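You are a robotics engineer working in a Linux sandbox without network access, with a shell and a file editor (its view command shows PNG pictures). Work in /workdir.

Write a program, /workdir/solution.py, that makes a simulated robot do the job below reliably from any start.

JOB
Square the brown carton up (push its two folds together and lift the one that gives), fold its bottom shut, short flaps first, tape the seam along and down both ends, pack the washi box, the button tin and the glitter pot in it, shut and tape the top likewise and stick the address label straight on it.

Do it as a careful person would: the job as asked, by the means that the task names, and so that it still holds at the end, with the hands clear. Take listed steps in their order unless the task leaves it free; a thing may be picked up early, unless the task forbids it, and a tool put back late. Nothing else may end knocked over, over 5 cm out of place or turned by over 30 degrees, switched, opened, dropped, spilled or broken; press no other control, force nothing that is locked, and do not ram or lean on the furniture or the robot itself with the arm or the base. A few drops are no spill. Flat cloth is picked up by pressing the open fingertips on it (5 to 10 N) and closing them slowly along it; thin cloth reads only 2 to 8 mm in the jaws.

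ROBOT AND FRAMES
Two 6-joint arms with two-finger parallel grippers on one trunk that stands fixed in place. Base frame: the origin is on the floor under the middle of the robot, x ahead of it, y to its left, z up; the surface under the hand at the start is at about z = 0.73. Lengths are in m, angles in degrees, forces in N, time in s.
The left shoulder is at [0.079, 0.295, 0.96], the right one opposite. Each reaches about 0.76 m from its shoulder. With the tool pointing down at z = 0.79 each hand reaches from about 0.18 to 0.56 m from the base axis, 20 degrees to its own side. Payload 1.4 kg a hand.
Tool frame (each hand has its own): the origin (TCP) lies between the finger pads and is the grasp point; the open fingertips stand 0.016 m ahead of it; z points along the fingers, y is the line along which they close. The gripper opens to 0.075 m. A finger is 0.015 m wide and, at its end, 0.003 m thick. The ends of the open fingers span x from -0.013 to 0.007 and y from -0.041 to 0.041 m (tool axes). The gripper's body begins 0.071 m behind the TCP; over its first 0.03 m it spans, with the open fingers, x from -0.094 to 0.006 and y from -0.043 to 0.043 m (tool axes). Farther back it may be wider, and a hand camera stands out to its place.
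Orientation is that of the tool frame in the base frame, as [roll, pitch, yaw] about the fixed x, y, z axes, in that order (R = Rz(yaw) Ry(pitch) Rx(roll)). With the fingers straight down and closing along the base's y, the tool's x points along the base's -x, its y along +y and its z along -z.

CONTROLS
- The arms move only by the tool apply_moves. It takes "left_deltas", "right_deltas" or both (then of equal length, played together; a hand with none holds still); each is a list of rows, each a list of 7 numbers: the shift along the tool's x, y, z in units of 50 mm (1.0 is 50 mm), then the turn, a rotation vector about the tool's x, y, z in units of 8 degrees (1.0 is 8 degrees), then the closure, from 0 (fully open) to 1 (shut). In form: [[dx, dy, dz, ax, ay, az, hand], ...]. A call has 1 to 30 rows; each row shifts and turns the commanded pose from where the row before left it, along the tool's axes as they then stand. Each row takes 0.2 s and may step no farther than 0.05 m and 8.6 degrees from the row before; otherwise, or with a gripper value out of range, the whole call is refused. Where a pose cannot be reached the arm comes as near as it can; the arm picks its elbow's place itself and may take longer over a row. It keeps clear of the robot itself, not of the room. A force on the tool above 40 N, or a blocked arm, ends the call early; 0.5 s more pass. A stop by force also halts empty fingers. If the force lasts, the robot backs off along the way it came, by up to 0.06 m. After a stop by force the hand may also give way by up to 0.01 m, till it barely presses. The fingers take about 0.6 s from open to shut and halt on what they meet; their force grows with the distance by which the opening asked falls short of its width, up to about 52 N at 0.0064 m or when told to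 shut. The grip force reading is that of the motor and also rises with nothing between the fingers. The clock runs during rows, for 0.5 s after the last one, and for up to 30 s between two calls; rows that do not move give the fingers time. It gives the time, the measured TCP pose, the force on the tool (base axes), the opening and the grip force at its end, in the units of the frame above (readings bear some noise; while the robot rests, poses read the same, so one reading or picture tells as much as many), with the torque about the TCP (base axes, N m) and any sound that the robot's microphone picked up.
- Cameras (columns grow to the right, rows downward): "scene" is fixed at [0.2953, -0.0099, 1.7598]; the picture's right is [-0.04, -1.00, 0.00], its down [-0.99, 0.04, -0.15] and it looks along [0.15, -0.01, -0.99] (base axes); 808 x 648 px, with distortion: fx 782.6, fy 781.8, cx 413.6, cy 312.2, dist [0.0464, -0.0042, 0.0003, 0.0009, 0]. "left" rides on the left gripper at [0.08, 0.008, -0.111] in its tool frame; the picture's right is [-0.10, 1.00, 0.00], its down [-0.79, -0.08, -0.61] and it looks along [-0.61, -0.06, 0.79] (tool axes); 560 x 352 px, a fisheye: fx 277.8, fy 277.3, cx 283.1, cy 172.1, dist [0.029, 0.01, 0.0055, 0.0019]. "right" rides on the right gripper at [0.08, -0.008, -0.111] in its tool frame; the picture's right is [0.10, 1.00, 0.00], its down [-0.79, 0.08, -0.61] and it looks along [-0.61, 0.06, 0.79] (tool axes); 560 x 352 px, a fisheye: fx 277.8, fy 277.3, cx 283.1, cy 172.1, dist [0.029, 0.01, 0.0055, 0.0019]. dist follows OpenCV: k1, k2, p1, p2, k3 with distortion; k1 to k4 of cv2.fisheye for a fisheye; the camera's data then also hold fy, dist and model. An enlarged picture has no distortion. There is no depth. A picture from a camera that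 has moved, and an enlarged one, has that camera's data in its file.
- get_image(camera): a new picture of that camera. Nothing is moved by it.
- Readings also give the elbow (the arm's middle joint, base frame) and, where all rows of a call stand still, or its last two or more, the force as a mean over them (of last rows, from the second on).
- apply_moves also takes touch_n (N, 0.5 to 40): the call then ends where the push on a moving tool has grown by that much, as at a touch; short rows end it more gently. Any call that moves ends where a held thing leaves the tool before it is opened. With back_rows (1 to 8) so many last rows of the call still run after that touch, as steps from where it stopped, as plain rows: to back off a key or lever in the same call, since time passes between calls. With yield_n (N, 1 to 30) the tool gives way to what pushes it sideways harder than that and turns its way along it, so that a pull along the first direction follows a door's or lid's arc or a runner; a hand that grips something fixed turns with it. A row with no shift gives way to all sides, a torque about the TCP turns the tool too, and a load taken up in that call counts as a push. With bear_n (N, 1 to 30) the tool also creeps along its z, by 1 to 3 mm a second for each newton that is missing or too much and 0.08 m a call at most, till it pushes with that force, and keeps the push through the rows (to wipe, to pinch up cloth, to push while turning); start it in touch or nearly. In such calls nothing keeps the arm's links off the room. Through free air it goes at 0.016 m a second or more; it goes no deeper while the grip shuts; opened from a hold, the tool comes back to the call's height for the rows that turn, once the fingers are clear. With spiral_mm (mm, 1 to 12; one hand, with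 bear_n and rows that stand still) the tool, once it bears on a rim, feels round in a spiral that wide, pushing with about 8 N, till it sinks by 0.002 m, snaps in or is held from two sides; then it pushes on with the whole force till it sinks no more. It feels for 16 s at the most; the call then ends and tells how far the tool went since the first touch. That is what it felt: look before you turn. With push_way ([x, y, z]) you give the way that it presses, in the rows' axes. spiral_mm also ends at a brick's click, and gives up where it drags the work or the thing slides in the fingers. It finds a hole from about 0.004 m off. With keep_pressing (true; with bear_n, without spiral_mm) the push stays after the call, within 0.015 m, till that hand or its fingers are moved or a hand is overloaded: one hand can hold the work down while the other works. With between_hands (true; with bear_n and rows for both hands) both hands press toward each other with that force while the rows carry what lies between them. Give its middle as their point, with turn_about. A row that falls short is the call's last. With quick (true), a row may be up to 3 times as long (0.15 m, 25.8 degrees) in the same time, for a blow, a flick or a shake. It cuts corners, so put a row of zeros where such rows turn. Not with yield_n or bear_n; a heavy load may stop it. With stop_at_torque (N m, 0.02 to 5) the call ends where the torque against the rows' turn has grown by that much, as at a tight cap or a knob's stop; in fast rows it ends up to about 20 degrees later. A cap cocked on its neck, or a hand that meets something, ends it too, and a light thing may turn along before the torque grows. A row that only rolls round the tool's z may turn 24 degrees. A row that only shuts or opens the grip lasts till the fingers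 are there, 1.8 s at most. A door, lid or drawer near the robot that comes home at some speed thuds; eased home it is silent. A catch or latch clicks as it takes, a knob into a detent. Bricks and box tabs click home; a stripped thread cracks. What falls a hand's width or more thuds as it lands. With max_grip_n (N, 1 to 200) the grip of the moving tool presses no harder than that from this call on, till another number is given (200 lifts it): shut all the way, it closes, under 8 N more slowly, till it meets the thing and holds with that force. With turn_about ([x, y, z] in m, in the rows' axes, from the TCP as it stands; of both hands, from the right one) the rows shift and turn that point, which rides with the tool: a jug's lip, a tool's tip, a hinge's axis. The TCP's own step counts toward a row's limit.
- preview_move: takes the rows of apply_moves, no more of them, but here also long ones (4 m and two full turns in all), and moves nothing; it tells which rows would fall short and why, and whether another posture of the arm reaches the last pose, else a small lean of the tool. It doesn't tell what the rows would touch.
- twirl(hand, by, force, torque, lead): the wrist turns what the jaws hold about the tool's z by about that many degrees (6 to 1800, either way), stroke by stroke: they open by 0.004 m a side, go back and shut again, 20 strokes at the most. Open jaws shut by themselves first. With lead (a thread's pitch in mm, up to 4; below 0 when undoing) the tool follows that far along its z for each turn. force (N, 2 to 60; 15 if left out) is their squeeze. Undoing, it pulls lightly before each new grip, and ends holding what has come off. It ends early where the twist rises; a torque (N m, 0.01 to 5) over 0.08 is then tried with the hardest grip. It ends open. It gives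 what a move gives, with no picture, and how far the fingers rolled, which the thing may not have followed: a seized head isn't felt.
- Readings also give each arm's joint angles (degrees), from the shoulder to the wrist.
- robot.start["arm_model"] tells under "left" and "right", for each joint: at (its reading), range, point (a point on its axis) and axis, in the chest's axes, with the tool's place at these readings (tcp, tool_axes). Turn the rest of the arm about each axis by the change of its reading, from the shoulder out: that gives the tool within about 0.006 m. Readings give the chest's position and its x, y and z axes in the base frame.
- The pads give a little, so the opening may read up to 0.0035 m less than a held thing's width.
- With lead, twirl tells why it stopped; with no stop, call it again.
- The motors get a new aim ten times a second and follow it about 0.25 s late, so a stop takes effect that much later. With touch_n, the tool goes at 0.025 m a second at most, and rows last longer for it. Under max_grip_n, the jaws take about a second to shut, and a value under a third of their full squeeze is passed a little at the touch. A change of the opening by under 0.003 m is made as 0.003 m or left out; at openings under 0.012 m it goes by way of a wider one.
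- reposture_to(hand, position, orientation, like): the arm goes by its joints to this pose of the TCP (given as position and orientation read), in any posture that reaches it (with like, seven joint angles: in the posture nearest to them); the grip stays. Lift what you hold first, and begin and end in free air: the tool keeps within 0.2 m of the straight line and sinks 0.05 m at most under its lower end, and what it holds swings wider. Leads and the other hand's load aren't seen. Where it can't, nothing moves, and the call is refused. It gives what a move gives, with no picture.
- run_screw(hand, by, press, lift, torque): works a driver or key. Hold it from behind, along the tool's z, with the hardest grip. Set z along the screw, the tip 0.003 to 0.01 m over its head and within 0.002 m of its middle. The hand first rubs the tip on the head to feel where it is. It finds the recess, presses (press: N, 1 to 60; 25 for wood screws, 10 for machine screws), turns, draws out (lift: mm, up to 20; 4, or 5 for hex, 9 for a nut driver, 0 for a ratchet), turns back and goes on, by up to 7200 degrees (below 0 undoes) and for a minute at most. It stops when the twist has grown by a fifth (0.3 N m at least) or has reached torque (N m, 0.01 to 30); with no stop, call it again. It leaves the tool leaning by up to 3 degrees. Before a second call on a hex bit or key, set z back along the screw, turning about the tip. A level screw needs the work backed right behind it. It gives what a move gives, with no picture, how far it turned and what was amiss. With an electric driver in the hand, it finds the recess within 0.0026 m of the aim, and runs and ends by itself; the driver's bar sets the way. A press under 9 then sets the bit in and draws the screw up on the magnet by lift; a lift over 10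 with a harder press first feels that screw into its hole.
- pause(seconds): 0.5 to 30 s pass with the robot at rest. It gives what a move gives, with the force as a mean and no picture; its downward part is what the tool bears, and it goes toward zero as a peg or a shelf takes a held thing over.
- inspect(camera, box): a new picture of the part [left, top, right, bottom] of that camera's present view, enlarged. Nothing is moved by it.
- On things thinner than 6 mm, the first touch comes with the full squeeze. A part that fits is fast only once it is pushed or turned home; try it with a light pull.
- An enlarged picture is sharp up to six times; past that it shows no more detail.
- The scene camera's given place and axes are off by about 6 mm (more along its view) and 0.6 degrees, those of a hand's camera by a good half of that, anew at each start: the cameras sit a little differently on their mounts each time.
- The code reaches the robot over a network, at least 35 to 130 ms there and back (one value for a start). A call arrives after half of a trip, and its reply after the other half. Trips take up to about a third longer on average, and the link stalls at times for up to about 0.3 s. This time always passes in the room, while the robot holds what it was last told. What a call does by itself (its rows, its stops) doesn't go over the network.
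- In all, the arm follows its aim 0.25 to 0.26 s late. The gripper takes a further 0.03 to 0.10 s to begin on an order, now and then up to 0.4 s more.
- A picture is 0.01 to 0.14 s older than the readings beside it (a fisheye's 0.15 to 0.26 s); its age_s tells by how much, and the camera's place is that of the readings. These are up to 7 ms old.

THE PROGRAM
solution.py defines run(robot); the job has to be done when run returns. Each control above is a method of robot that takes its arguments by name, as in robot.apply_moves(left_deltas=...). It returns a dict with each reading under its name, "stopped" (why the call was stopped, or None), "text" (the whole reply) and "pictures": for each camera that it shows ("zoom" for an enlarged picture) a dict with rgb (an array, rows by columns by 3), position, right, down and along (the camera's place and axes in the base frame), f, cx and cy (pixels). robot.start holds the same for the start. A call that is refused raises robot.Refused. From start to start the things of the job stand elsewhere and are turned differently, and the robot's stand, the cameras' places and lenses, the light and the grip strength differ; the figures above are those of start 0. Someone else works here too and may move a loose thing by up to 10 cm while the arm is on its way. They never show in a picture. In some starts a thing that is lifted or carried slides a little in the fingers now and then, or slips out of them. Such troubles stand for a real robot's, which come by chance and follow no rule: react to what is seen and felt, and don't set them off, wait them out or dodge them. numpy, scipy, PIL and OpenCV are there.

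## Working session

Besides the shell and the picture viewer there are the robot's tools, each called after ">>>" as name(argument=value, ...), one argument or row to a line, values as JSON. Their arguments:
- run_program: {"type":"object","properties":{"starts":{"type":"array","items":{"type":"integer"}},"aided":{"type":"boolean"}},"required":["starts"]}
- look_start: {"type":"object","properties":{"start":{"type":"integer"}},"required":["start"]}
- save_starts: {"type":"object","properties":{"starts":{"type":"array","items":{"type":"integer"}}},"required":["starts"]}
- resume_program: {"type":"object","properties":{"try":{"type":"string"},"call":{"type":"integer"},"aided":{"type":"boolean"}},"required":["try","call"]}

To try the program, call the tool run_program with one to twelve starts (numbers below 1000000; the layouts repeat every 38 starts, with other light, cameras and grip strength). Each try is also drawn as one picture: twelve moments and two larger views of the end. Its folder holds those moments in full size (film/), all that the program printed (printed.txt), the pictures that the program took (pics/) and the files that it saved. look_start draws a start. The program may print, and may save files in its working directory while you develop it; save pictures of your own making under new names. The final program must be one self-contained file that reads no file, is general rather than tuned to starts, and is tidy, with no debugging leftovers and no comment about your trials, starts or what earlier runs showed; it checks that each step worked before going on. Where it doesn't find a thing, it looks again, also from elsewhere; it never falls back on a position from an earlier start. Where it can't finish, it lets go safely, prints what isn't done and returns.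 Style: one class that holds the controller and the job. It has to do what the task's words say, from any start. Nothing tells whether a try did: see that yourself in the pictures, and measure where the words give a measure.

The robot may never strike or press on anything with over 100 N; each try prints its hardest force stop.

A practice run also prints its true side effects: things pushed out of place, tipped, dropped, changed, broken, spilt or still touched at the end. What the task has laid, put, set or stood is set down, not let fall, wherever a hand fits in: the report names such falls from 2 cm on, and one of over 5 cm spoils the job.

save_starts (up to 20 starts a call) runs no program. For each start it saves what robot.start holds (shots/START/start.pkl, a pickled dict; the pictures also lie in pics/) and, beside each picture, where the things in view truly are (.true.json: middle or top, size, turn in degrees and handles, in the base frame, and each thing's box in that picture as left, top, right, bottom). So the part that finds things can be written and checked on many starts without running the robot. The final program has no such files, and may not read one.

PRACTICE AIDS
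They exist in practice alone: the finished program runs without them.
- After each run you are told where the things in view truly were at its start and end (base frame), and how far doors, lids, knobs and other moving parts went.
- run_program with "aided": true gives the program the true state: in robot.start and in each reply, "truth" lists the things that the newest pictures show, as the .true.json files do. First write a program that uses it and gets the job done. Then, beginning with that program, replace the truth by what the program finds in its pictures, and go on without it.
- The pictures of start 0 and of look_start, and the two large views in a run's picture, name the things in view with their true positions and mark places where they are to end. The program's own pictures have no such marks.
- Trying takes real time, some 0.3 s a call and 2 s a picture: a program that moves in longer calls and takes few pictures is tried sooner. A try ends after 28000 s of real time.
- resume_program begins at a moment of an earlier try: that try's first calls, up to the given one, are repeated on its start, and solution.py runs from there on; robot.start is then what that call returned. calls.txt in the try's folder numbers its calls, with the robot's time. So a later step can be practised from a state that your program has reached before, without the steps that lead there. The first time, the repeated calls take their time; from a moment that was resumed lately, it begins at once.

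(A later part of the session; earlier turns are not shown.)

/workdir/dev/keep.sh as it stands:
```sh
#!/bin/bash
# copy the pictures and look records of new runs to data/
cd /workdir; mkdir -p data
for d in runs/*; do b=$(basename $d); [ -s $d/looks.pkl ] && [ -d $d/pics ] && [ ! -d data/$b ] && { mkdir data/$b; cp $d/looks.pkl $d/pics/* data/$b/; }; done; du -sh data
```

```bash
cd /workdir && dev/keep.sh; cat src/16_fit.py src/30_see.py
```

```text
869M	data


CORNERS = np.array([(x, y, z) for x in (1, -1) for y in (1, -1) for z in (1, -1)])
CIRCLE = np.array([(cos(angle), sin(angle), 0) for angle in range(0, 360, 20)])


def cuboid(top, yaw, size):
    return top + ((CORNERS - Z) * size / 2) @ turn(Z, yaw).T


def cylinder(top, radius, height):
    return np.vstack([top + radius * CIRCLE, top + radius * CIRCLE - height * Z])


def panels(eye, centre, axes, shear, upper=(0, 0, 0, 0), lower=0):
    """The carton's walls and flaps in the order in which they cover each other, seen from a point above.

    upper gives the angles of the left, right, near and far flap at one end, lower that of all at the other."""
    across, end = np.array([sin(shear), -cos(shear), 0]), np.array([cos(shear), sin(shear), 0])
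    out, half = np.array([end, -end, -X, X]), np.array([0.08 * across, 0.08 * across, 0.11 * Y, 0.11 * Y])
    middle = half[::-1] * [[1], [-1], [-1], [1]] + CARD / 2 * out
    boards = [(middle, half, np.tile(WALL / 2 * Z, (4, 1)), CARD / 2 * out)]
    for up, fold in ((Z, np.c_[list(upper)]), (-Z, lower)):
        reach = FLAP / 2 * (cos(fold) * up - sin(fold) * out)
        boards.append((middle + np.outer([0.046, 0.046, 0.049, 0.049], up) + reach, 0.98 * half, reach,
                       CARD / 2 * (cos(fold) * out + sin(fold) * up)))
    boards = np.vstack(np.swapaxes(boards, 1, 2)) @ axes.T
    boards = boards[np.argsort(boards[:, 0] @ ((eye - centre) * [1, 1, 5]))]
    return centre + boards[:, :1] + CORNERS @ boards[:, 1:]


def shrunk(camera, factor):
    return dict(camera, tints=cv2.resize(camera['tints'], None, fx=1 / factor, fy=1 / factor, interpolation=cv2.INTER_AREA),
                f=camera['f'] / factor, fy=camera.get('fy', camera['f']) / factor,
                cx=(camera['cx'] + 0.5) / factor - 0.5, cy=(camera['cy'] + 0.5) / factor - 0.5)


def render(camera, parts):
    """An image that shows convex parts, each given by its corners, as their numbers from 1 on."""
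    image = np.zeros(camera['tints'].shape[:2], np.uint8)
    pixels = np.int32(16 * project(camera, np.vstack(parts)))
    for number, corners in enumerate(np.split(pixels, np.cumsum([len(part) for part in parts[:-1]], dtype=int)), 1):
        cv2.fillConvexPoly(image, cv2.convexHull(corners), number, shift=4)
    return image


def above(values, level, width):
    """1 where values lie well above a level, -1 where they lie well below it."""
    return np.clip((values - level) / width, -1, 1)


def climb(score, starts, strides):
    """The values of the highest score, sought from the best of some starts."""
    simplex = max(starts, key=score) + np.vstack([np.zeros(len(strides)), np.diag(strides)])
    return optimize.minimize(lambda trial: -score(trial), simplex[0], method='Nelder-Mead',
                             options={'initial_simplex': simplex, 'maxfev': 20 * len(strides)}).x


def card_scorer(camera, factor, masked, model):
    """A function that tells how well a model of panels agrees with a picture in colour, shading and edges.

    The colour counts neither in deep shadow nor on the masked parts of the room, which are as brown as card."""
    def edges(axis):
        slope = np.diff(cv2.GaussianBlur(light, (0, 0), 0.7), axis=axis)
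        return 6 / factor * (cv2.GaussianBlur(np.tanh(abs(slope) / 0.06), (0, 0), 1) - 0.2)

    def score(values):
        parts = model(*values)
        image, normals = render(camera, parts), (parts[:, 0] - parts[:, 1]) / CARD
        upward = normals[:, 2] * np.sign((normals * (camera['position'] - parts[:, 0])).sum(axis=1))
        shading = cv2.LUT(image, np.resize(np.float32([0, *above(upward, 0.3, 0.3)]), 256))
        return (np.vdot(gain, image > 0) + 0.3 * np.vdot(bright, shading)
                + np.vdot(across, image[:, 1:] != image[:, :-1]) + np.vdot(down, image[1:] != image[:-1]))

    camera = shrunk(camera, factor)
    red, yellow, light = cv2.split(camera['tints'])
    gain = above(red + yellow, np.interp(light, [-1.2, -0.5], [0.03, 0.09]), 0.05) * np.clip(light + 1.9, 0, 1)
    gain = np.where(render(camera, masked) > 0, np.minimum(gain, 0.15), gain).astype(np.float32)
    bright, down, across = above(light, -0.55, 0.2), edges(0), edges(1)
    return score


def fit_tube(camera, masked, near):
    """Score, middle of the lower long wall, yaw, shear and flap angles of the carton where it lies on its side."""
    def model(x, y, yaw, shear):
        shear = np.clip(shear, 2, 135)
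        return panels(camera['position'], np.array([x, y, TABLE + CARD + 0.08 * sin(shear)]), turn(Z, yaw) @ turn(Y, -90), shear)

    rough, fine = (card_scorer(camera, factor, masked, model) for factor in (4, 2))
    starts = [(*(near + shift)[:2], yaw, shear) for shift in (0, *0.09 * CIRCLE[::2]) for yaw in (-25, 0, 25) for shear in (2, 90)]
    x, y, yaw, shear = values = climb(fine, [climb(rough, starts, (0.02, 0.02, 8, 16))], (0.005, 0.005, 2, 4))
    shear = np.clip(shear, 2, 135)
    return fine(values), np.array([x, y, TABLE]) + 0.08 * cos(shear) * turn(Z, yaw) @ Y, yaw, shear, np.zeros(4)


def fit_carton(camera, masked, level, near):
    """Score, rim, yaw, shear and flap angles of the carton where it stands."""
    def model(x, y, yaw, ends, *flaps):
        return panels(camera['position'], np.array([x, y, level - WALL / 2]), turn(Z, yaw), 90 + ends - yaw, flaps, 90 * (level == UPRIGHT))

    def placed(flaps):
        x, y, yaw = climb(lambda v: rough([*v, v[2], *flaps]), [(*(near[:2] + shift), 0) for shift in (0, *0.08 * CIRCLE[::3, :2])],
                          (0.025, 0.025, 20))
        return max((moved(rough, [(x, y, yaw + sector + by, yaw + sector + by) for by in (-15, 0, 15)], flaps, 0.008)
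                    for sector in (0, 45, 90, 135)), key=rough)

    def moved(score, starts, flaps, stride):
        return np.r_[climb(lambda v: score([*v, *flaps]), starts, stride * np.array([1, 1, 700, 700])), flaps]

    rough, fine = (card_scorer(camera, factor, masked, model) for factor in (4, 2))
    values = max(map(placed, ((0, 0, 0, 0), (68, 68, -2, -2), (88, 88, 52, 52), (90, 90, 90, 90))), key=rough)
    values = moved(fine, [values[:4]], values[4:], 0.003)
    for flap in range(7, 3, -1):
        other = max((np.r_[values[:flap], angle, values[flap + 1:]] for angle in range(-30, 91, 4)), key=fine)
        if fine(other) > fine(values) + 5 * abs(other - values).sum():
            values = other
    x, y, yaw, ends, *_ = values = moved(fine, [values[:4]], values[4:], 0.002)
    flaps = values[[4, 5, 6, 7] if abs(wrap(yaw)) < 90 else [5, 4, 7, 6]]
    return fine(values), np.array([x, y, level + 0.004 * (flaps[2:].min() > 30)]), wrap(yaw, 180), 90 + ends - yaw, flaps


def fit_held_carton(camera, middle, yaw, level):
    """Rim and yaw of the shut carton under a hand, which may have shifted it a little."""
    def model(x, y, yaw):
        return panels(camera['position'], np.array([x, y, level - WALL / 2]), turn(Z, yaw), 90, (90,) * 4, 90 * (level == UPRIGHT))

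    starts = [(*(middle + turn(Z, yaw) @ [sway, 0, 0])[:2], yaw) for sway in np.arange(-0.02, 0.025, 0.004)]
    x, y, yaw = climb(card_scorer(camera, 2, [cuboid(middle, yaw, (0, 0, 0))], model), starts, (0.002, 0.002, 1))
    return np.array([x, y, middle[2]]), yaw


def carton_block(middle, yaw, shear, flaps):
    if middle[2] > LYING:
        return Block(middle + FLAP * cos(flaps.min()) * Z, yaw, (2 * HALF_WIDTH + 0.01, 2 * HALF_LENGTH + 0.01, WALL))
    wall = 0.16 * (sin(shear) * Z - cos(shear) * turn(Z, yaw) @ Y)
    return Block(middle + wall * [0.5, 0.5, 1], yaw, (WALL + 2 * FLAP, 2 * HALF_LENGTH + 0.16 * abs(cos(shear)), wall[2]))


def tape_cover(camera, points):
    """In what share of its length a strip of points shows the width of the tape, which is warmer in colour than card."""
    warmth = sample(camera, camera['tints'], points)[..., :2].sum(axis=-1)
    return np.mean((warmth > np.percentile(warmth, 35, axis=0) + 0.1).mean(axis=0) > 0.25)


def hues(camera):
    """For each colour of the job's things, how clearly each pixel shows it, from -1 to 1."""
    red, yellow, light = cv2.split(camera['tints'])
    grey, bright = above(-red - yellow, 0.1, 0.06), above(cv2.morphologyEx(light, cv2.MORPH_CLOSE, np.ones((5, 5))), -0.45, 0.2)
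    return {'washi box': above(np.minimum(yellow - 2 * red, yellow), 0.15, 0.08),
            'button tin': above(-red, 0.27, 0.1),
            'glitter pot': above(np.minimum(red - yellow, -1.3 * yellow), 0.35, 0.15),
            'red': above(np.minimum(red - yellow, 1.5 * red + yellow), 0.2, 0.1),
            'orange': above(np.minimum(yellow, 2 * red), 0.2, 0.1),
            'brown': above(red + yellow, 0.09, 0.05),
            'grey': grey, 'white': np.minimum(grey, bright), 'dark': np.minimum(grey, -bright),
            'hidden': 0.45 * np.minimum(above(-red - yellow, -0.05, 0.06), above(-light, 0.9, 0.3)) - 0.55}


def spots(camera, gain, width, near, reach):
    """The few points, level with a point and within reach of it, round which the gain is highest."""
    points, count = near + grid(*[np.arange(-reach, reach, 0.004)] * 2, 0), int(width / 0.004)
    mean = ndimage.gaussian_filter(np.nan_to_num(sample(camera, gain, points), nan=-1), count / 3, mode='constant', cval=-1)
    peaks = mean == ndimage.maximum_filter(mean, count)
    return points[peaks][np.argsort(-mean[peaks])[:4]]


def fit_solids(camera, gains, model, starts, strides):
    """The values at which each of a model's parts best covers its gain, and the mean gain under them."""
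    def score(values):
        image = render(camera, model(*values))
        return sum(np.vdot(gain, image == number) for number, gain in enumerate(gains, 1))

    values = climb(score, [climb(score, starts, strides)], np.array(strides) / 3)
    return values, score(values) / (np.count_nonzero(render(camera, model(*values))) + 50)


def fit_thing(camera, name, near, reach, least=0.3):
    """One of the goods as a block, or None where the picture does not show it within reach of a point."""
    def model(x, y, yaw=0):
        top = np.array([x, y, near[2]])
        return [cylinder(top, size[0] / 2, size[2]) if rounded else cuboid(top, yaw, size)]

    size, seen = GOODS[name], hues(camera)
    rounded = size[0] == size[1]
    radius = int(0.4 * size[1] * camera['f'] / np.linalg.norm(camera['position'] - near))
    filled = cv2.morphologyEx(seen[name], cv2.MORPH_CLOSE, cv2.getStructuringElement(cv2.MORPH_ELLIPSE, (2 * radius + 1,) * 2))
    gain = np.max([filled, 0.45 * seen['white'] - 0.55, seen['hidden']], axis=0)
    spot = spots(camera, filled, size[0], near - size[2] / 2 * Z, reach)[0]
    starts = [(*spot[:2], yaw)[:3 - rounded] for yaw in range(-90, 90, 15)]
    (x, y, *yaw), share = fit_solids(camera, [gain], model, starts, (0.008, 0.008, 10)[:3 - rounded])
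    coloured = np.vdot(seen[name] > 0, render(camera, model(x, y, *yaw)).astype(float)) > 80
    return Block(np.array([x, y, near[2]]), sum(yaw), size) if share > least and coloured else None


def feeder_parts(middle, yaw):
    """The mat, the feeder and the label on it as blocks, given the middle of the label."""
    return [Block(np.r_[middle[:2], z] + ahead * turn(Z, yaw) @ Y, yaw, size) for ahead, z, size in (
        (-0.072, MAT, (0.17, 0.32, 0)), (0.026, LABEL_HEIGHT, (0.12, 0.118, 0.075)), (0, LABEL_HEIGHT, LABEL))]


def fit_feeder(camera, near):
    """Middle and yaw of the label on its feeder, or None."""
    seen = hues(camera)
    starts = [(x, y, yaw) for dark in spots(camera, seen['dark'], 0.16, near, 0.27)
              for x, y, _ in spots(camera, seen['white'], 0.09, dark, 0.1)[:1] for yaw in range(-180, 180, 12)]
    (x, y, yaw), share = fit_solids(camera, [0.5 * seen['brown'], seen['dark'], 1.5 * seen['white']],
                                    lambda x, y, yaw: [cuboid(*part) for part in feeder_parts((x, y), yaw)], starts, (0.01, 0.01, 6))
    return (np.array([x, y, LABEL_HEIGHT]), yaw) if share > 0.33 else None


def fit_label(camera, middle, yaw):
    """Middle and yaw of the label on the carton, or None. It is sought round where it should be."""
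    seen = hues(camera)
    starts = [(*(middle + shift)[:2], yaw + by) for shift in (0, *0.02 * CIRCLE[::3]) for by in (-12, 0, 12)]
    (x, y, yaw), share = fit_solids(camera, [np.maximum(seen['white'], seen['hidden'])],
                                    lambda x, y, yaw: [cuboid([x, y, middle[2]], yaw, LABEL)], starts, (0.006, 0.006, 5))
    return (np.array([x, y, middle[2]]), yaw) if share > 0.25 else None


def gun_parts(x, y, yaw, side):
    """The table round the gun's handle, the roll, its hub, the handle and, where side is -1, the plate on top."""
    middle, axes = np.array([x, y, HANDLE_HEIGHT]), turn(Z, yaw) * [1, side, side]
    roll, handle = middle + axes @ GUN_ROLL + 0.024 * Z, middle + (0.013 + 0.004 * side) * Z
    return [cuboid(handle, yaw, (0.17, 0.07, 0.034)), cylinder(roll, 0.0535, 0.048), cylinder(roll, 0.037, 0),
            cuboid(handle, yaw, (0.125, HANDLE_WIDTH, 0.034)), middle + GUN_PLATE @ axes.T][:4 + (side < 0)]


def fit_gun(camera, handle, yaw):
    """Middle of the handle and yaw of the lying tape gun and whether it is the wrong way up, or None."""
    def fit(side):
        starts = [(*(handle + shift)[:2], yaw + by) for shift in (0, *0.012 * CIRCLE[::3], *0.025 * CIRCLE[::2]) for by in (-8, 0, 8)]
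        starts += [(*(spot - turn(Z, turned) @ GUN_ROLL * (side > 0))[:2], turned) for turned in range(-180, 180, 6)
                   for spot in spots(camera, seen['red'], 0.07, handle, 0.35)]
        values, share = fit_solids(camera, gains, lambda *trial: gun_parts(*trial, side), starts, (0.006, 0.006, 4))
        image = render(camera, gun_parts(*values, side))
        shown = min(np.count_nonzero((image == number) & (gains[number - 1] > 0)) for number in (2, 4)) > 100
        return shown * share * np.count_nonzero(image), *values, side < 0

    seen = hues(camera)
    orange, red = (np.maximum(seen[hue], seen['hidden']) for hue in ('orange', 'red'))
    gains = [-0.7 * np.maximum(red, 0), 0.5 * orange, 0.5 * red, red, 0.3 * seen['grey'] - 0.1]
    score, x, y, yaw, flipped = max(fit(1), fit(-1))
    return ((np.array([x, y, HANDLE_HEIGHT]), wrap(yaw)), flipped) if score > 700 else None


def fit_fingers(camera, position, axes):
    """The shift, across the line of sight, from where the shut fingers are read to be to where they show."""
    across = np.array([camera['right'], camera['down']])
    window = render(camera, [position + FINGERTIP * axes[:, 2] + 0.035 * CIRCLE[:, :2] @ across])
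    starts = grid(*[np.arange(-0.024, 0.025, 0.008)] * 2, 0).reshape(-1, 3)[:, :2]
    return fit_solids(camera, [hues(camera)['grey'] * window], lambda *shift: [position + FINGERS @ axes.T + shift @ across],
                      starts, (0.004, 0.004))[0] @ across

    # Looking

    def develop(self, name, picture):
        """Adds to a picture its tints, as they differ from that of the table."""
        camera = dict(picture, **{key: np.array(picture[key], float) for key in ('position', 'right', 'down', 'along')})
        camera['position'] -= self.eye_error * (name == 'scene')
        if name not in self.wood:
            self.wood[name] = table_tint(camera)
        return dict(camera, tints=tints(camera['rgb']) - self.wood[name])

    def look(self, point=None, size=0.55):
        """A picture of the scene camera, enlarged round a point where one is given."""
        if point is None:
            return self.develop('scene', self.robot.get_image(camera='scene')['pictures']['scene'])
        half = self.eye['f'] * size / 2 / np.linalg.norm(point - self.eye['position']) * np.array([1, 0.85])
        corner = np.clip(project(self.eye, point) - half, 0, np.maximum(self.eye['size'] - 2 * half, 0))
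        box = np.r_[corner, np.minimum(corner + 2 * half, self.eye['size'])].astype(int).tolist()
        return self.develop('scene', self.robot.inspect(camera='scene', box=box)['pictures']['zoom'])

    def glance(self, hand):
        return self.develop(hand, self.robot.get_image(camera=hand)['pictures'][hand])

    def peek(self, hand, target, eye):
        """A picture of a hand's camera, taken from a point toward a target."""
        lens = axes_from([-0.61, -0.06 * SIDE[hand], 0.79], Z)
        turns = [turn(target - eye, roll) @ axes_from(target - eye, X) @ lens.T for roll in range(0, 360, 15)]
        poses = [(eye - axes @ [0.08, 0.008 * SIDE[hand], -0.111], axes) for axes in turns]
        self.closure[hand] = OPEN
        self.travel(hand, *max(poses, key=lambda pose: min(margin(hand, *pose), 700 * clearance(*pose, self.others()))))
        return self.glance(hand)

    def views(self, point):
        """Pictures of a place from one side after the other."""
        self.park()
        yield self.look(point, 0.7)
        hand = HANDS[int(point[1] < 0)]
        base = np.array([0.06, 0.3 * SIDE[hand], point[2]])
        for aside in (0, -12, 12):
            reach = min(np.linalg.norm(point - base) - 0.05, 0.42)
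            camera = self.peek(hand, point, base + turn(Z, aside) @ unit(point - base) * reach + 0.33 * Z)
            self.park()
            yield camera

    def search(self, name, fit, point):
        """What a fit finds in the first picture that shows a thing near a point."""
        for camera in self.views(point):
            found = fit(camera, point)
            if found:
                return found
        raise RuntimeError(f'the {name} was not found')

    def survey(self):
        """Learns the table's colour in each camera, and finds the table's edge, the wall and the leaflet."""
        for hand in HANDS:
            self.develop(hand, self.robot.start['pictures'][hand])
        self.park()
        camera = self.look()
        self.eye = dict(camera, rgb=None, tints=None, size=np.array(camera['rgb'].shape[1::-1]))
        self.edge, self.things['wall'], self.things['leaflet'] = find_room(camera)

    def calibrate(self):
        """Finds how far the scene camera is off, by where it shows the fingertips in front of the flat carton."""
        errors = []
        for hand, along, heights in (('left', 0.06, (0.2, 0.11)), ('right', -0.2, (0.11, 0.2))):
            self.closure[hand] = SHUT
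            ray = unit(self.eye['position'] - self.at(-0.03, along, 0))
            for height in heights:
                point = self.at(-0.03, along, 0) + ray * height / ray[2]
                poses = [tip(point, leaning(hand, lean, forward)) for lean in range(-45, 46, 15) for forward in (0, 15, 30)]
                self.swing(**{hand: max(poses, key=lambda pose: abs(pose[1][:, 1] @ ray) + min(margin(hand, *pose) - 8, 0))})
                shift = fit_fingers(shrunk(self.look(point, 0.2), 2), *self.pose(hand))
                errors.append(shift - ray * shift[2] / ray[2])
            self.park(hand)
        self.eye_error = np.mean(errors, axis=0)

    def find_carton(self, *levels):
        """Looks how the carton is placed. levels tell how it may be: LYING, UPENDED or UPRIGHT. Returns the picture."""
        self.park()
        masked = [cuboid(*feeder_parts(*self.label)[0]._replace(size=(0.2, 0.35, 0)))]
        for _ in range(3):
            near = self.things['carton'].top
            camera = self.look(np.r_[near[:2], TABLE + 0.09], 0.6)
            fits = {level: fit_tube(camera, masked, near) if level == LYING else fit_carton(camera, masked, level, near)
                    for level in levels or [self.level]}
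            self.level = max(fits, key=lambda level: fits[level][0])
            _, self.middle, self.yaw, self.shear, self.flaps = fits[self.level]
            self.things['carton'] = carton_block(self.middle, self.yaw, self.shear, self.flaps)
            if np.linalg.norm((self.things['carton'].top - near)[:2]) < 0.07:
                break
        return camera

    def expect_carton(self, place):
        self.things['carton'] = self.things['carton']._replace(top=np.r_[place[:2], self.things['carton'].top[2]])

    def find_label(self):
        self.label = self.search('label', fit_feeder, self.label[0])
        self.things['feeder'] = Block(self.label[0] + 0.014 * turn(Z, self.label[1]) @ Y, self.label[1], (0.12, 0.142, 0.075))

    def find_thing(self, name):
        self.things[name] = self.search(name, lambda camera, near: fit_thing(camera, name, near, 0.25), self.things[name].top)

    def find_gun(self):
        """Looks for the tape gun where it should be, then all over the right of the table."""
        self.closure['right'] = OPEN
        for pose in (self.gun_grasp(*self.gun, self.best_hold(self.gun), 0.13),
                     *(tip([x, y, 1.0], DOWN) for x, y in ((0.33, -0.53), (0.42, -0.45), (0.3, -0.68), (0.2, -0.45)))):
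            self.travel('right', *pose)
            if self.sight_gun():
                return
        raise RuntimeError('the tape gun was not found')

    def sight_gun(self):
        seen = fit_gun(self.glance('right'), *self.gun)
        if seen:
            self.gun, self.flipped = seen
        return bool(seen)
```

```bash
cd /workdir && cat src/40_carton.py src/80_job.py
```

```text
    # The carton

    def plant(self, hand):
        """Lowers the fingertips in small steps till they lag behind their aim or bear on something."""
        least, free = np.inf, self.now[hand + '_contact_force'][2]
        for _ in range(16):
            self.shift(**{hand: -0.003 * Z})
            lag = self.lag(hand)[2]
            if lag - least > 0.004 or self.now[hand + '_contact_force'][2] > min(free, 4) + 13:
                return self.tip_of(hand)[2]
            least = min(least, lag + 0.001)
        raise InterruptedError('the fingertips did not meet the table')

    def catch_fold(self, spot, along):
        """Pushes the right fingertips from a spot against the fold. False where they pass over it."""
        axes = self.goal['right'][1]
        self.move(right=[tip(spot - 0.01 * along + 0.012 * Z, axes), tip(spot - 0.01 * along, axes)])
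        for _ in range(2):
            self.shift(right=0.005 * along)
            self.trim('right')
        reach = (self.tip_of('left') - self.tip_of('right')) @ along - 2 * (HALF_LENGTH + HALF_WIDTH) + 0.035
        self.shift(0.005, right=reach * along)
        return self.lag('right') @ along < -0.01

    def raise_fold(self, along):
        """Presses the folds together and lifts the right one. False where the carton stays flat."""
        start = {hand: self.tip_of(hand) * [1, 1, 0] + (self.tip_of(hand) - self.lag(hand)) * Z for hand in HANDS}
        stages = ((2, 12), (3, 20), (8, 20), (14, 14), (22, 9), (32, 6), (45, 4))
        left = [(*tip(start['left'], self.goal['left'][1]), -0.85 * force * along) for _, force in stages]
        right = [(*tip(start['right'] + 0.16 * ((1 - cos(angle)) * along + (sin(angle) - sin(2)) * Z),
                       self.goal['right'][1]), force * along) for angle, force in stages]
        self.move(0.008, 3, left=left, right=right)
        if np.linalg.norm(self.tip_of('left') - self.tip_of('right')) < np.linalg.norm(start['left'] - start['right']) - 0.02:
            return True
        self.move(0.012, left=(*left[0][:2], 0 * Z), right=[(*pose[:2], 0 * Z) for pose in right[::-2]])
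        return False

    def slide_flat(self):
        """Draws the flat carton to the work place under two fingertips."""
        def station(middle, yaw, up):
            return {hand: tip(middle + turn(Z, yaw) @ [-0.03, along, 0] + up * Z, leaning(hand, 12, 18))
                    for hand, along in (('left', 0.04), ('right', -0.19))}

        middle, yaw = self.middle, self.yaw
        self.closure.update(left=SHUT, right=SHUT)
        self.swing(**station(middle, yaw, 0.16))
        self.move(**station(middle, yaw, 0.035))
        self.trim(*HANDS)
        self.move(**station(middle, yaw, 0.022))
        depth = {hand: self.plant(hand) - TABLE for hand in HANDS}
        self.move(0.012, **{hand: [(*station(middle + (self.place - middle) * part, yaw * (1 - part), depth[hand])[hand], -9 * Z)
                                   for part in (0, 0.33, 0.67, 1)] for hand in HANDS})
        self.shift(0.012, **{hand: -self.lag(hand) * [1, 1, 0] for hand in HANDS})
        self.lift(0.12, *HANDS)

    def square_up(self, gap):
        """Opens the flat carton into a tube and bends it past square, so that it springs back to nearly square."""
        def room(stance):
            across, lean, forward, roll = stance
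            pose = tip(self.at(across, HALF_LENGTH + gap, 0), leaning('left', lean, forward, yaw) @ turn(Z, roll))
            tube = distance(balls(*pose, SHUT), Block(self.at(0, gap, 0.16), yaw, (0.256, 0.23))) - HAND_BALLS[:, 3]
            return (min(clearance(*pose, self.others('carton'), SHUT), tube[6:].min() + 0.015, (margin('left', *pose) - 3) / 300, 0.02)
                    - abs(np.subtract(stance, (0, 32, 8, 0))) @ [0.04, 1e-4, 5e-5, 5e-5])

        yaw, along = self.yaw, turn(Z, self.yaw) @ Y
        across, lean, forward, roll = max(product((0, -0.025), (24, 32, 40), (-5, 8, 20, 32), range(-45, 46, 15)), key=room)
        spot = {'left': self.at(across, HALF_LENGTH + gap, 0), 'right': self.at(across, -0.287, 0)}
        axes = {'left': leaning('left', lean, forward, yaw) @ turn(Z, roll), 'right': leaning('right', 20, 0, yaw)}
        self.closure.update(left=SHUT, right=SHUT)
        self.swing(**{hand: tip(spot[hand] + 0.16 * Z, axes[hand]) for hand in HANDS})
        self.move(**{hand: tip(spot[hand] + 0.028 * Z, axes[hand]) for hand in HANDS})
        self.trim(*HANDS)
        self.shift(left=-0.01 * Z, right=-0.014 * Z)
        self.plant('left')
        spot['right'][2] = self.plant('right') + 0.012
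        for _ in range(7):
            if not self.catch_fold(spot['right'], along):
                spot['right'][2] -= 0.002
            elif self.raise_fold(along):
                break
            else:
                spot['right'][2] += 0.0025
        else:
            raise InterruptedError('the carton did not open')

        def wall(angle):
            return 0.16 * (sin(angle) * Z - cos(angle) * along)

        def corner(angle, squeeze, press):
            return (*tip(hinge + wall(angle), leaning('right', np.interp(angle, [45, 85], [20, 32]), 5, yaw)),
                    squeeze * along - press * unit(wall(angle)))

        hinge = self.goal['right'][0] + FINGERTIP * self.goal['right'][1][:, 2] - wall(45)
        self.move(0.012, right=[corner(58, 4, 0), corner(72, 3, 1), corner(85, 1, 4), corner(95, 0, 5)])
        self.move(left=[(self.goal['left'][0] + aside * along + up * Z, axes['left'], 0 * Z)
                        for aside, up in ((0.015, 0.03), (0.025, 0.1), (0.115, 0.225))])
        self.move(0.012, right=[corner(angle, 0, 5) for angle in (105, 115, 125, 135)])
        self.wait(15)
        self.move(0.015, right=[corner(angle, 0, 4) for angle in (120, 105, 92)])
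        position, axes, _ = corner(88, 0, 0)
        self.move(right=(position + 0.05 * Z, axes, 0 * Z))

    def stand_up(self):
        """Takes the lying tube by its upper flap and rears it onto its far end."""
        def held(crease, pitch, yaw=0):
            axes = axes_from(turn(Z, yaw) @ turn(Y, pitch) @ X, -turn(Z, yaw) @ Y)
            return crease - 0.05 * axes[:, 2], axes

        def reared(angle):
            return self.place - HALF_WIDTH * X + turn(Y, angle) @ [-FLAP - WALL - 0.004, 0, 0.16]

        crease, yaw = self.at(-WALL / 2, -0.16 * cos(self.shear), 0.16 * sin(self.shear) + 0.004), self.yaw
        ahead, axes = turn(Z, yaw) @ X, held(crease, 28, yaw)[1]
        mouth = crease - 0.047 * ahead + 0.01 * Z
        self.closure['right'] = OPEN
        steep = held(crease, np.interp(crease[0], [0.35, 0.41], [45, 28]), yaw)[1]
        self.swing(right=(mouth - 0.065 * ahead + 0.1 * Z, steep))
        self.move(right=(mouth - 0.065 * ahead + 0.005 * Z, steep))
        self.trim('right')
        self.move(0.012, right=(mouth, axes))
        self.grip(20, right=SHUT)
        self.move(0.015, right=[held(crease + 0.05 * Z - 0.03 * ahead, 42, yaw)] + [
            held(reared(angle), pitch) for angle, pitch in ((30, 55), (45, 68), (60, 80), (75, 82), (90, 82))])
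        self.grip(right=0.5)
        self.shift(right=-0.065 * self.goal['right'][1][:, 2])

    def clasp(self, axle, yaw, reach, force=0):
        """Poses of both hands, their fingertips facing each other along an axle."""
        along = turn(Z, yaw) @ Y
        axes = {hand: leaning(hand, 40, 12, 0.8 * yaw) if SIDE[hand] * yaw > 0
                else leaning(hand, 40 + 0.15 * abs(yaw), 12 + 0.45 * abs(yaw)) for hand in HANDS}
        return {hand: (*tip(axle + SIDE[hand] * reach * along, axes[hand]), -SIDE[hand] * force * along) for hand in HANDS}

    def through(self, stations, step=0.02):
        return self.move(step, **{hand: [station[hand] for station in stations] for hand in HANDS})

    def turn_over(self, landing):
        """Lifts the carton between the fingertips so that its bottom swings down, and rolls it onto the table."""
        def held(ahead, height, reach=HALF_LENGTH, force=12):
            return self.clasp(landing + ahead * X + height * Z, 0, reach, force)

        axle = self.at(-0.018, 0, -0.081)
        self.closure.update(left=SHUT, right=SHUT)
        self.swing(**self.clasp(axle + 0.13 * Z, self.yaw, HALF_LENGTH + 0.05))
        self.move(**self.clasp(axle, self.yaw, HALF_LENGTH + 0.03))
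        self.trim(*HANDS)
        self.through([self.clasp(axle + up * Z, self.yaw, HALF_LENGTH, force) for up, force in ((0, 0), (0, 12), (0.075, 12))], 0.008)
        self.through([held(-0.08, 0.17), held(-0.085, 0.148)], 0.012)
        self.wait(1.5)
        self.through([held(-0.045, 0.126), held(-0.005, 0.102), held(0.018, 0.078), held(0.018, 0.078, force=0)], 0.008)
        self.expect_carton(landing)
        self.through([held(0.018, 0.08, HALF_LENGTH + 0.035, 0), held(0.018, 0.21, HALF_LENGTH + 0.05, 0)])

    def slide(self, place, by):
        """Takes the standing carton between the fingertips, draws it to a place and turns it.

        Returns the angle by which it was turned, which the reach of the arms may keep below the one asked."""
        grip = wrap(self.yaw + np.clip(by, -16, 16), 90) - np.clip(by, -16, 16)
        half = HALF_LENGTH if abs(wrap(grip - self.yaw, 180)) < 45 else HALF_WIDTH
        by = np.clip(grip + by, -48, 48) - grip
        middle, clear = self.middle - 0.028 * Z, 0.065 + 0.045 * cos(self.flaps.min())
        way = (place - middle) * [1, 1, 0]
        self.closure.update(left=SHUT, right=SHUT)
        self.swing(**self.clasp(middle + clear * Z, grip, half + 0.035))
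        self.move(**self.clasp(middle, grip, half + 0.028))
        self.trim(*HANDS)
        self.move(0.012, **self.clasp(middle, grip, half - 0.01))
        self.through([self.clasp(middle + way * part, grip + by * part, half - 0.01) for part in np.linspace(0.2, 1, 5)]
                     + [self.clasp(middle + way, grip + by, half + 0.025)], 0.012)
        self.expect_carton(place)
        self.move(**self.clasp(middle + way + clear * Z, grip + by, half + 0.03))
        return by

    def arrange(self, place, by):
        """Brings the standing carton to a place and turns it by an angle, in as many goes as it takes."""
        for _ in range(8):
            if abs(by) < 8 and np.linalg.norm((self.middle - place)[:2]) < 0.022:
                return
            before = self.yaw
            asked = self.slide(place, by)
            self.find_carton()
            by -= asked + wrap(self.yaw - before - asked, 180)
        raise RuntimeError('the carton could not be brought into place')

    def at(self, across, along, up):
        """A point given from the middle of the carton's rim, or of its lower wall while it lies."""
        return self.middle + turn(Z, self.yaw) @ [across, along, up]

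    def spread_long_flaps(self):
        """Bends the long flaps a little outward, so that the short ones pass between them."""
        def station(across, up):
            return {'left': tip(self.at(-across, 0.03, up), leaning('left', 38, 0, self.yaw)),
                    'right': tip(self.at(across, 0.03, up), leaning('right', 30, 25, self.yaw))}

        self.closure.update(left=SHUT, right=SHUT)
        self.swing(left=tip(self.at(-0.055, 0.11, 0.12), leaning('left', 38, 0)),
                   right=tip(self.at(0.04, -0.08, 0.12), leaning('right', 30, 25)))
        self.through([station(0.05, 0.11), station(0.05, 0.06)])
        self.through([station(0.112, 0.06), station(0.05, 0.06), station(0.05, 0.11)], 0.012)

    def fold_short_flaps(self):
        def station(angle, radius=0.06):
            return {hand: tip(self.at(0, SIDE[hand] * (0.111 - radius * sin(angle)), radius * cos(angle)),
                              leaning(hand, 28, 15)) for hand in HANDS}

        self.closure.update(left=SHUT, right=SHUT)
        self.swing(**station(-30, 0.11))
        self.move(**station(-35))
        self.trim(*HANDS)
        self.through([station(angle) for angle in range(-20, 131, 15)], 0.012)
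        self.wait(5)
        self.through([station(angle) for angle in (100, 70, 40)] + [station(20, 0.12)])

    def fold_long_flaps(self):
        """The right hand holds the short flaps down till the near flap covers them, then fetches the far one."""
        def near(angle, radius=0.066, force=0, lean=0):
            return (*tip(self.at(radius * sin(angle) - 0.086, 0.058, radius * cos(angle)), leaning('left', 32, lean, self.yaw)),
                    force * turn(Z, self.yaw) @ [cos(angle), 0, -sin(angle)])

        def far(angle, radius=0.06, force=0):
            axes = leaning('right', 35, np.interp(angle, [20, 90], [24, 10]), self.yaw)
            return (*tip(self.at(0.086 - radius * sin(angle), 0.03, radius * cos(angle)), axes),
                    force * turn(Z, self.yaw) @ [-cos(angle), 0, -sin(angle)])

        bar = slanting('right', 50, 10, self.yaw)
        tilting = [near(-19, 0.061), near(-6, 0.052), near(20, 0.05), near(52, 0.053)]
        closing = [near(58, 0.061, 2), near(66, force=4), near(78, force=6), near(92, force=9), near(92, 0.06, 9, 28)]
        if self.flaps[3] > 35:
            self.swing(left=near(-21, 0.14), right=far(20, 0.11))
            self.move(0.012, left=near(-28, 0.085), right=[far(50), far(92, 0.05, 12)])
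            self.move(0.008, left=tilting + closing)
        else:
            self.swing(left=near(-21, 0.14), right=tip(self.at(0.03, 0.052, 0.12), bar))
            self.trim(*HANDS)
            self.move(0.015, left=near(-28, 0.085), right=tip(self.at(0.03, 0.052, -0.022), bar))
            self.move(0.008, left=tilting)
            self.move(right=tip(self.at(0.04, 0, 0.12), bar))
            self.swing(right=far(0, 0.13))
            self.move(right=[far(-18, 0.12), far(-36, 0.072), far(-10)])
            self.move(0.008, left=closing, right=[far(0, force=2), far(2, force=3), far(2, force=2), far(0)])
            self.move(0.012, right=[far(15, force=1), far(35, force=3), far(50, force=4), far(70, force=5), far(92, force=8)])
        self.wait(10)
        self.move(left=near(25, 0.1, lean=15), right=far(20, 0.11))

    # The job

    def recover(self):
        """Draws the hands back after a stop, and puts down the tape gun where it is still held."""
        for _ in range(4):
            self.sag = {hand: (np.zeros(3), np.eye(3)) for hand in HANDS}
            try:
                if self.hold is not None and self.now['right_opening'] > 0.01:
                    self.lift(0.08, *HANDS)
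                    self.lay_gun(self.gun_rest)
                self.hold, self.pivot['right'], self.load['right'] = None, FINGERTIP * Z, (0 * Z, 0 * Z)
                self.lift(0.1, *HANDS)
                return self.park()
            except InterruptedError:
                continue

    def insist(self, what, step, done, tries=4):
        """Repeats a step till a look shows that it has worked."""
        for _ in range(tries):
            try:
                step()
            except InterruptedError:
                self.recover()
            if done():
                return
        raise RuntimeError(f'{what} did not work')

    def find_goods(self):
        """Looks where the feeder and the goods that are not yet packed are."""
        self.find_label()
        for name in GOODS.keys() & self.things.keys():
            self.find_thing(name)

    def prepare(self):
        """Looks the table over, chooses the work place and clears the tape gun from it."""
        self.survey()
        self.label = np.array([self.edge + 0.27, 0.2, LABEL_HEIGHT]), 0
        self.find_label()
        mat = feeder_parts(*self.label)[0]
        self.things.update({name: Block(mat.top + size[2] * Z, 0, size) for name, size in GOODS.items()},
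                           carton=Block(np.array([self.edge + 0.18, -0.24, TABLE]), 0, (0, 0, 0)))
        self.find_carton(LYING)
        self.calibrate()
        self.find_goods()
        nearest = min(self.things[name].top[1] - np.hypot(*self.things[name].size[:2]) / 2 for name in (*GOODS, 'feeder'))
        front = np.array([self.edge, np.clip(nearest - 0.19, -0.21, -0.15), TABLE])
        self.place = np.r_[np.clip(min(max(self.edge + 0.15, 0.435), self.edge + distance(front, self.things['leaflet']) - 0.2), 0.405, 0.47), front[1:]]
        self.gun = self.gun_rest = np.array([np.clip(self.edge + 0.07, 0.3, 0.4), -0.65, HANDLE_HEIGHT]), 24
        self.bring_gun(self.gun_rest)

    def work_on_carton(self, what, step, done, *levels):
        """Repeats a step till a look at the carton shows that it has worked."""
        self.insist(what, step, lambda: self.find_carton(*levels) and done())

    def open_carton(self):
        self.find_carton()
        self.work_on_carton('placing the flat carton', self.slide_flat, lambda: np.linalg.norm(self.middle - self.place) < 0.03 and abs(self.yaw) < 10)
        gaps = iter((0.018, 0.027, 0.014, 0.033))
        self.work_on_carton('squaring the carton', lambda: self.square_up(next(gaps)), lambda: self.shear > 70)
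        self.work_on_carton('standing the carton up', self.stand_up, lambda: self.level == UPENDED, LYING, UPENDED)

    def fold(self):
        def squarely(step):
            if abs(self.yaw - 8) > 17 or np.linalg.norm((self.middle - self.place)[:2]) > 0.035:
                self.arrange(self.place, 8 - self.yaw)
            step()

        def short_flaps():
            if self.flaps[2:].max() > 3:
                self.spread_long_flaps()
                self.find_carton()
            squarely(self.fold_short_flaps)

        self.work_on_carton('folding the short flaps', lambda: squarely(short_flaps), lambda: self.flaps[:2].min() > 45)
        self.work_on_carton('folding the long flaps', lambda: squarely(self.fold_long_flaps), lambda: self.flaps[2:].min() > 35)

    def tape(self):
        """Tapes the seam from each end in turn. Where the tape does not take, the roller is run a little to either side."""
        def attempt():
            self.arrange(self.place, wrap(HEADING - self.yaw, 180))
            self.track = track + next(asides)
            self.tape_half()

        for by in (0, -180):
            self.arrange(self.place, wrap(HEADING - self.yaw, 180) + by)
            track, asides = self.track, iter((0, 0.012, -0.012, 0, 0.024, -0.024, 0.006, -0.006))
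            self.insist('taping', attempt, self.half_taped, 8)

    def close_bottom(self):
        self.fold()
        self.tape()

    def turn_carton_over(self):
        self.arrange(self.place, wrap(HEADING - self.yaw, 180))
        self.work_on_carton('turning the carton over', lambda: self.turn_over(np.array([self.place[0], -0.34, TABLE])),
                            lambda: self.level == UPRIGHT, UPENDED, UPRIGHT)

    def pack_goods(self):
        for name in GOODS:
            self.find_goods()
            self.pack(name)

    def close_top(self):
        self.find_carton()
        self.arrange(self.place, wrap(HEADING - self.yaw, 180))
        self.fold()
        self.tape()

    def put_gun_back(self):
        self.find_carton()
        self.arrange(self.place, 0)
        self.bring_gun(self.gun_home)

    def work(self):
        steps = [self.prepare, self.open_carton, self.close_bottom, self.turn_carton_over, self.pack_goods, self.close_top,
                 self.stick_label, self.put_gun_back]
        try:
            while steps:
                steps[0]()
                steps.pop(0)
            self.park()
        except (RuntimeError, InterruptedError, self.robot.Refused) as trouble:
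            print(f'Stopped because {trouble}. Not done:', ', '.join(step.__name__.replace('_', ' ') for step in steps))
            self.recover()
```

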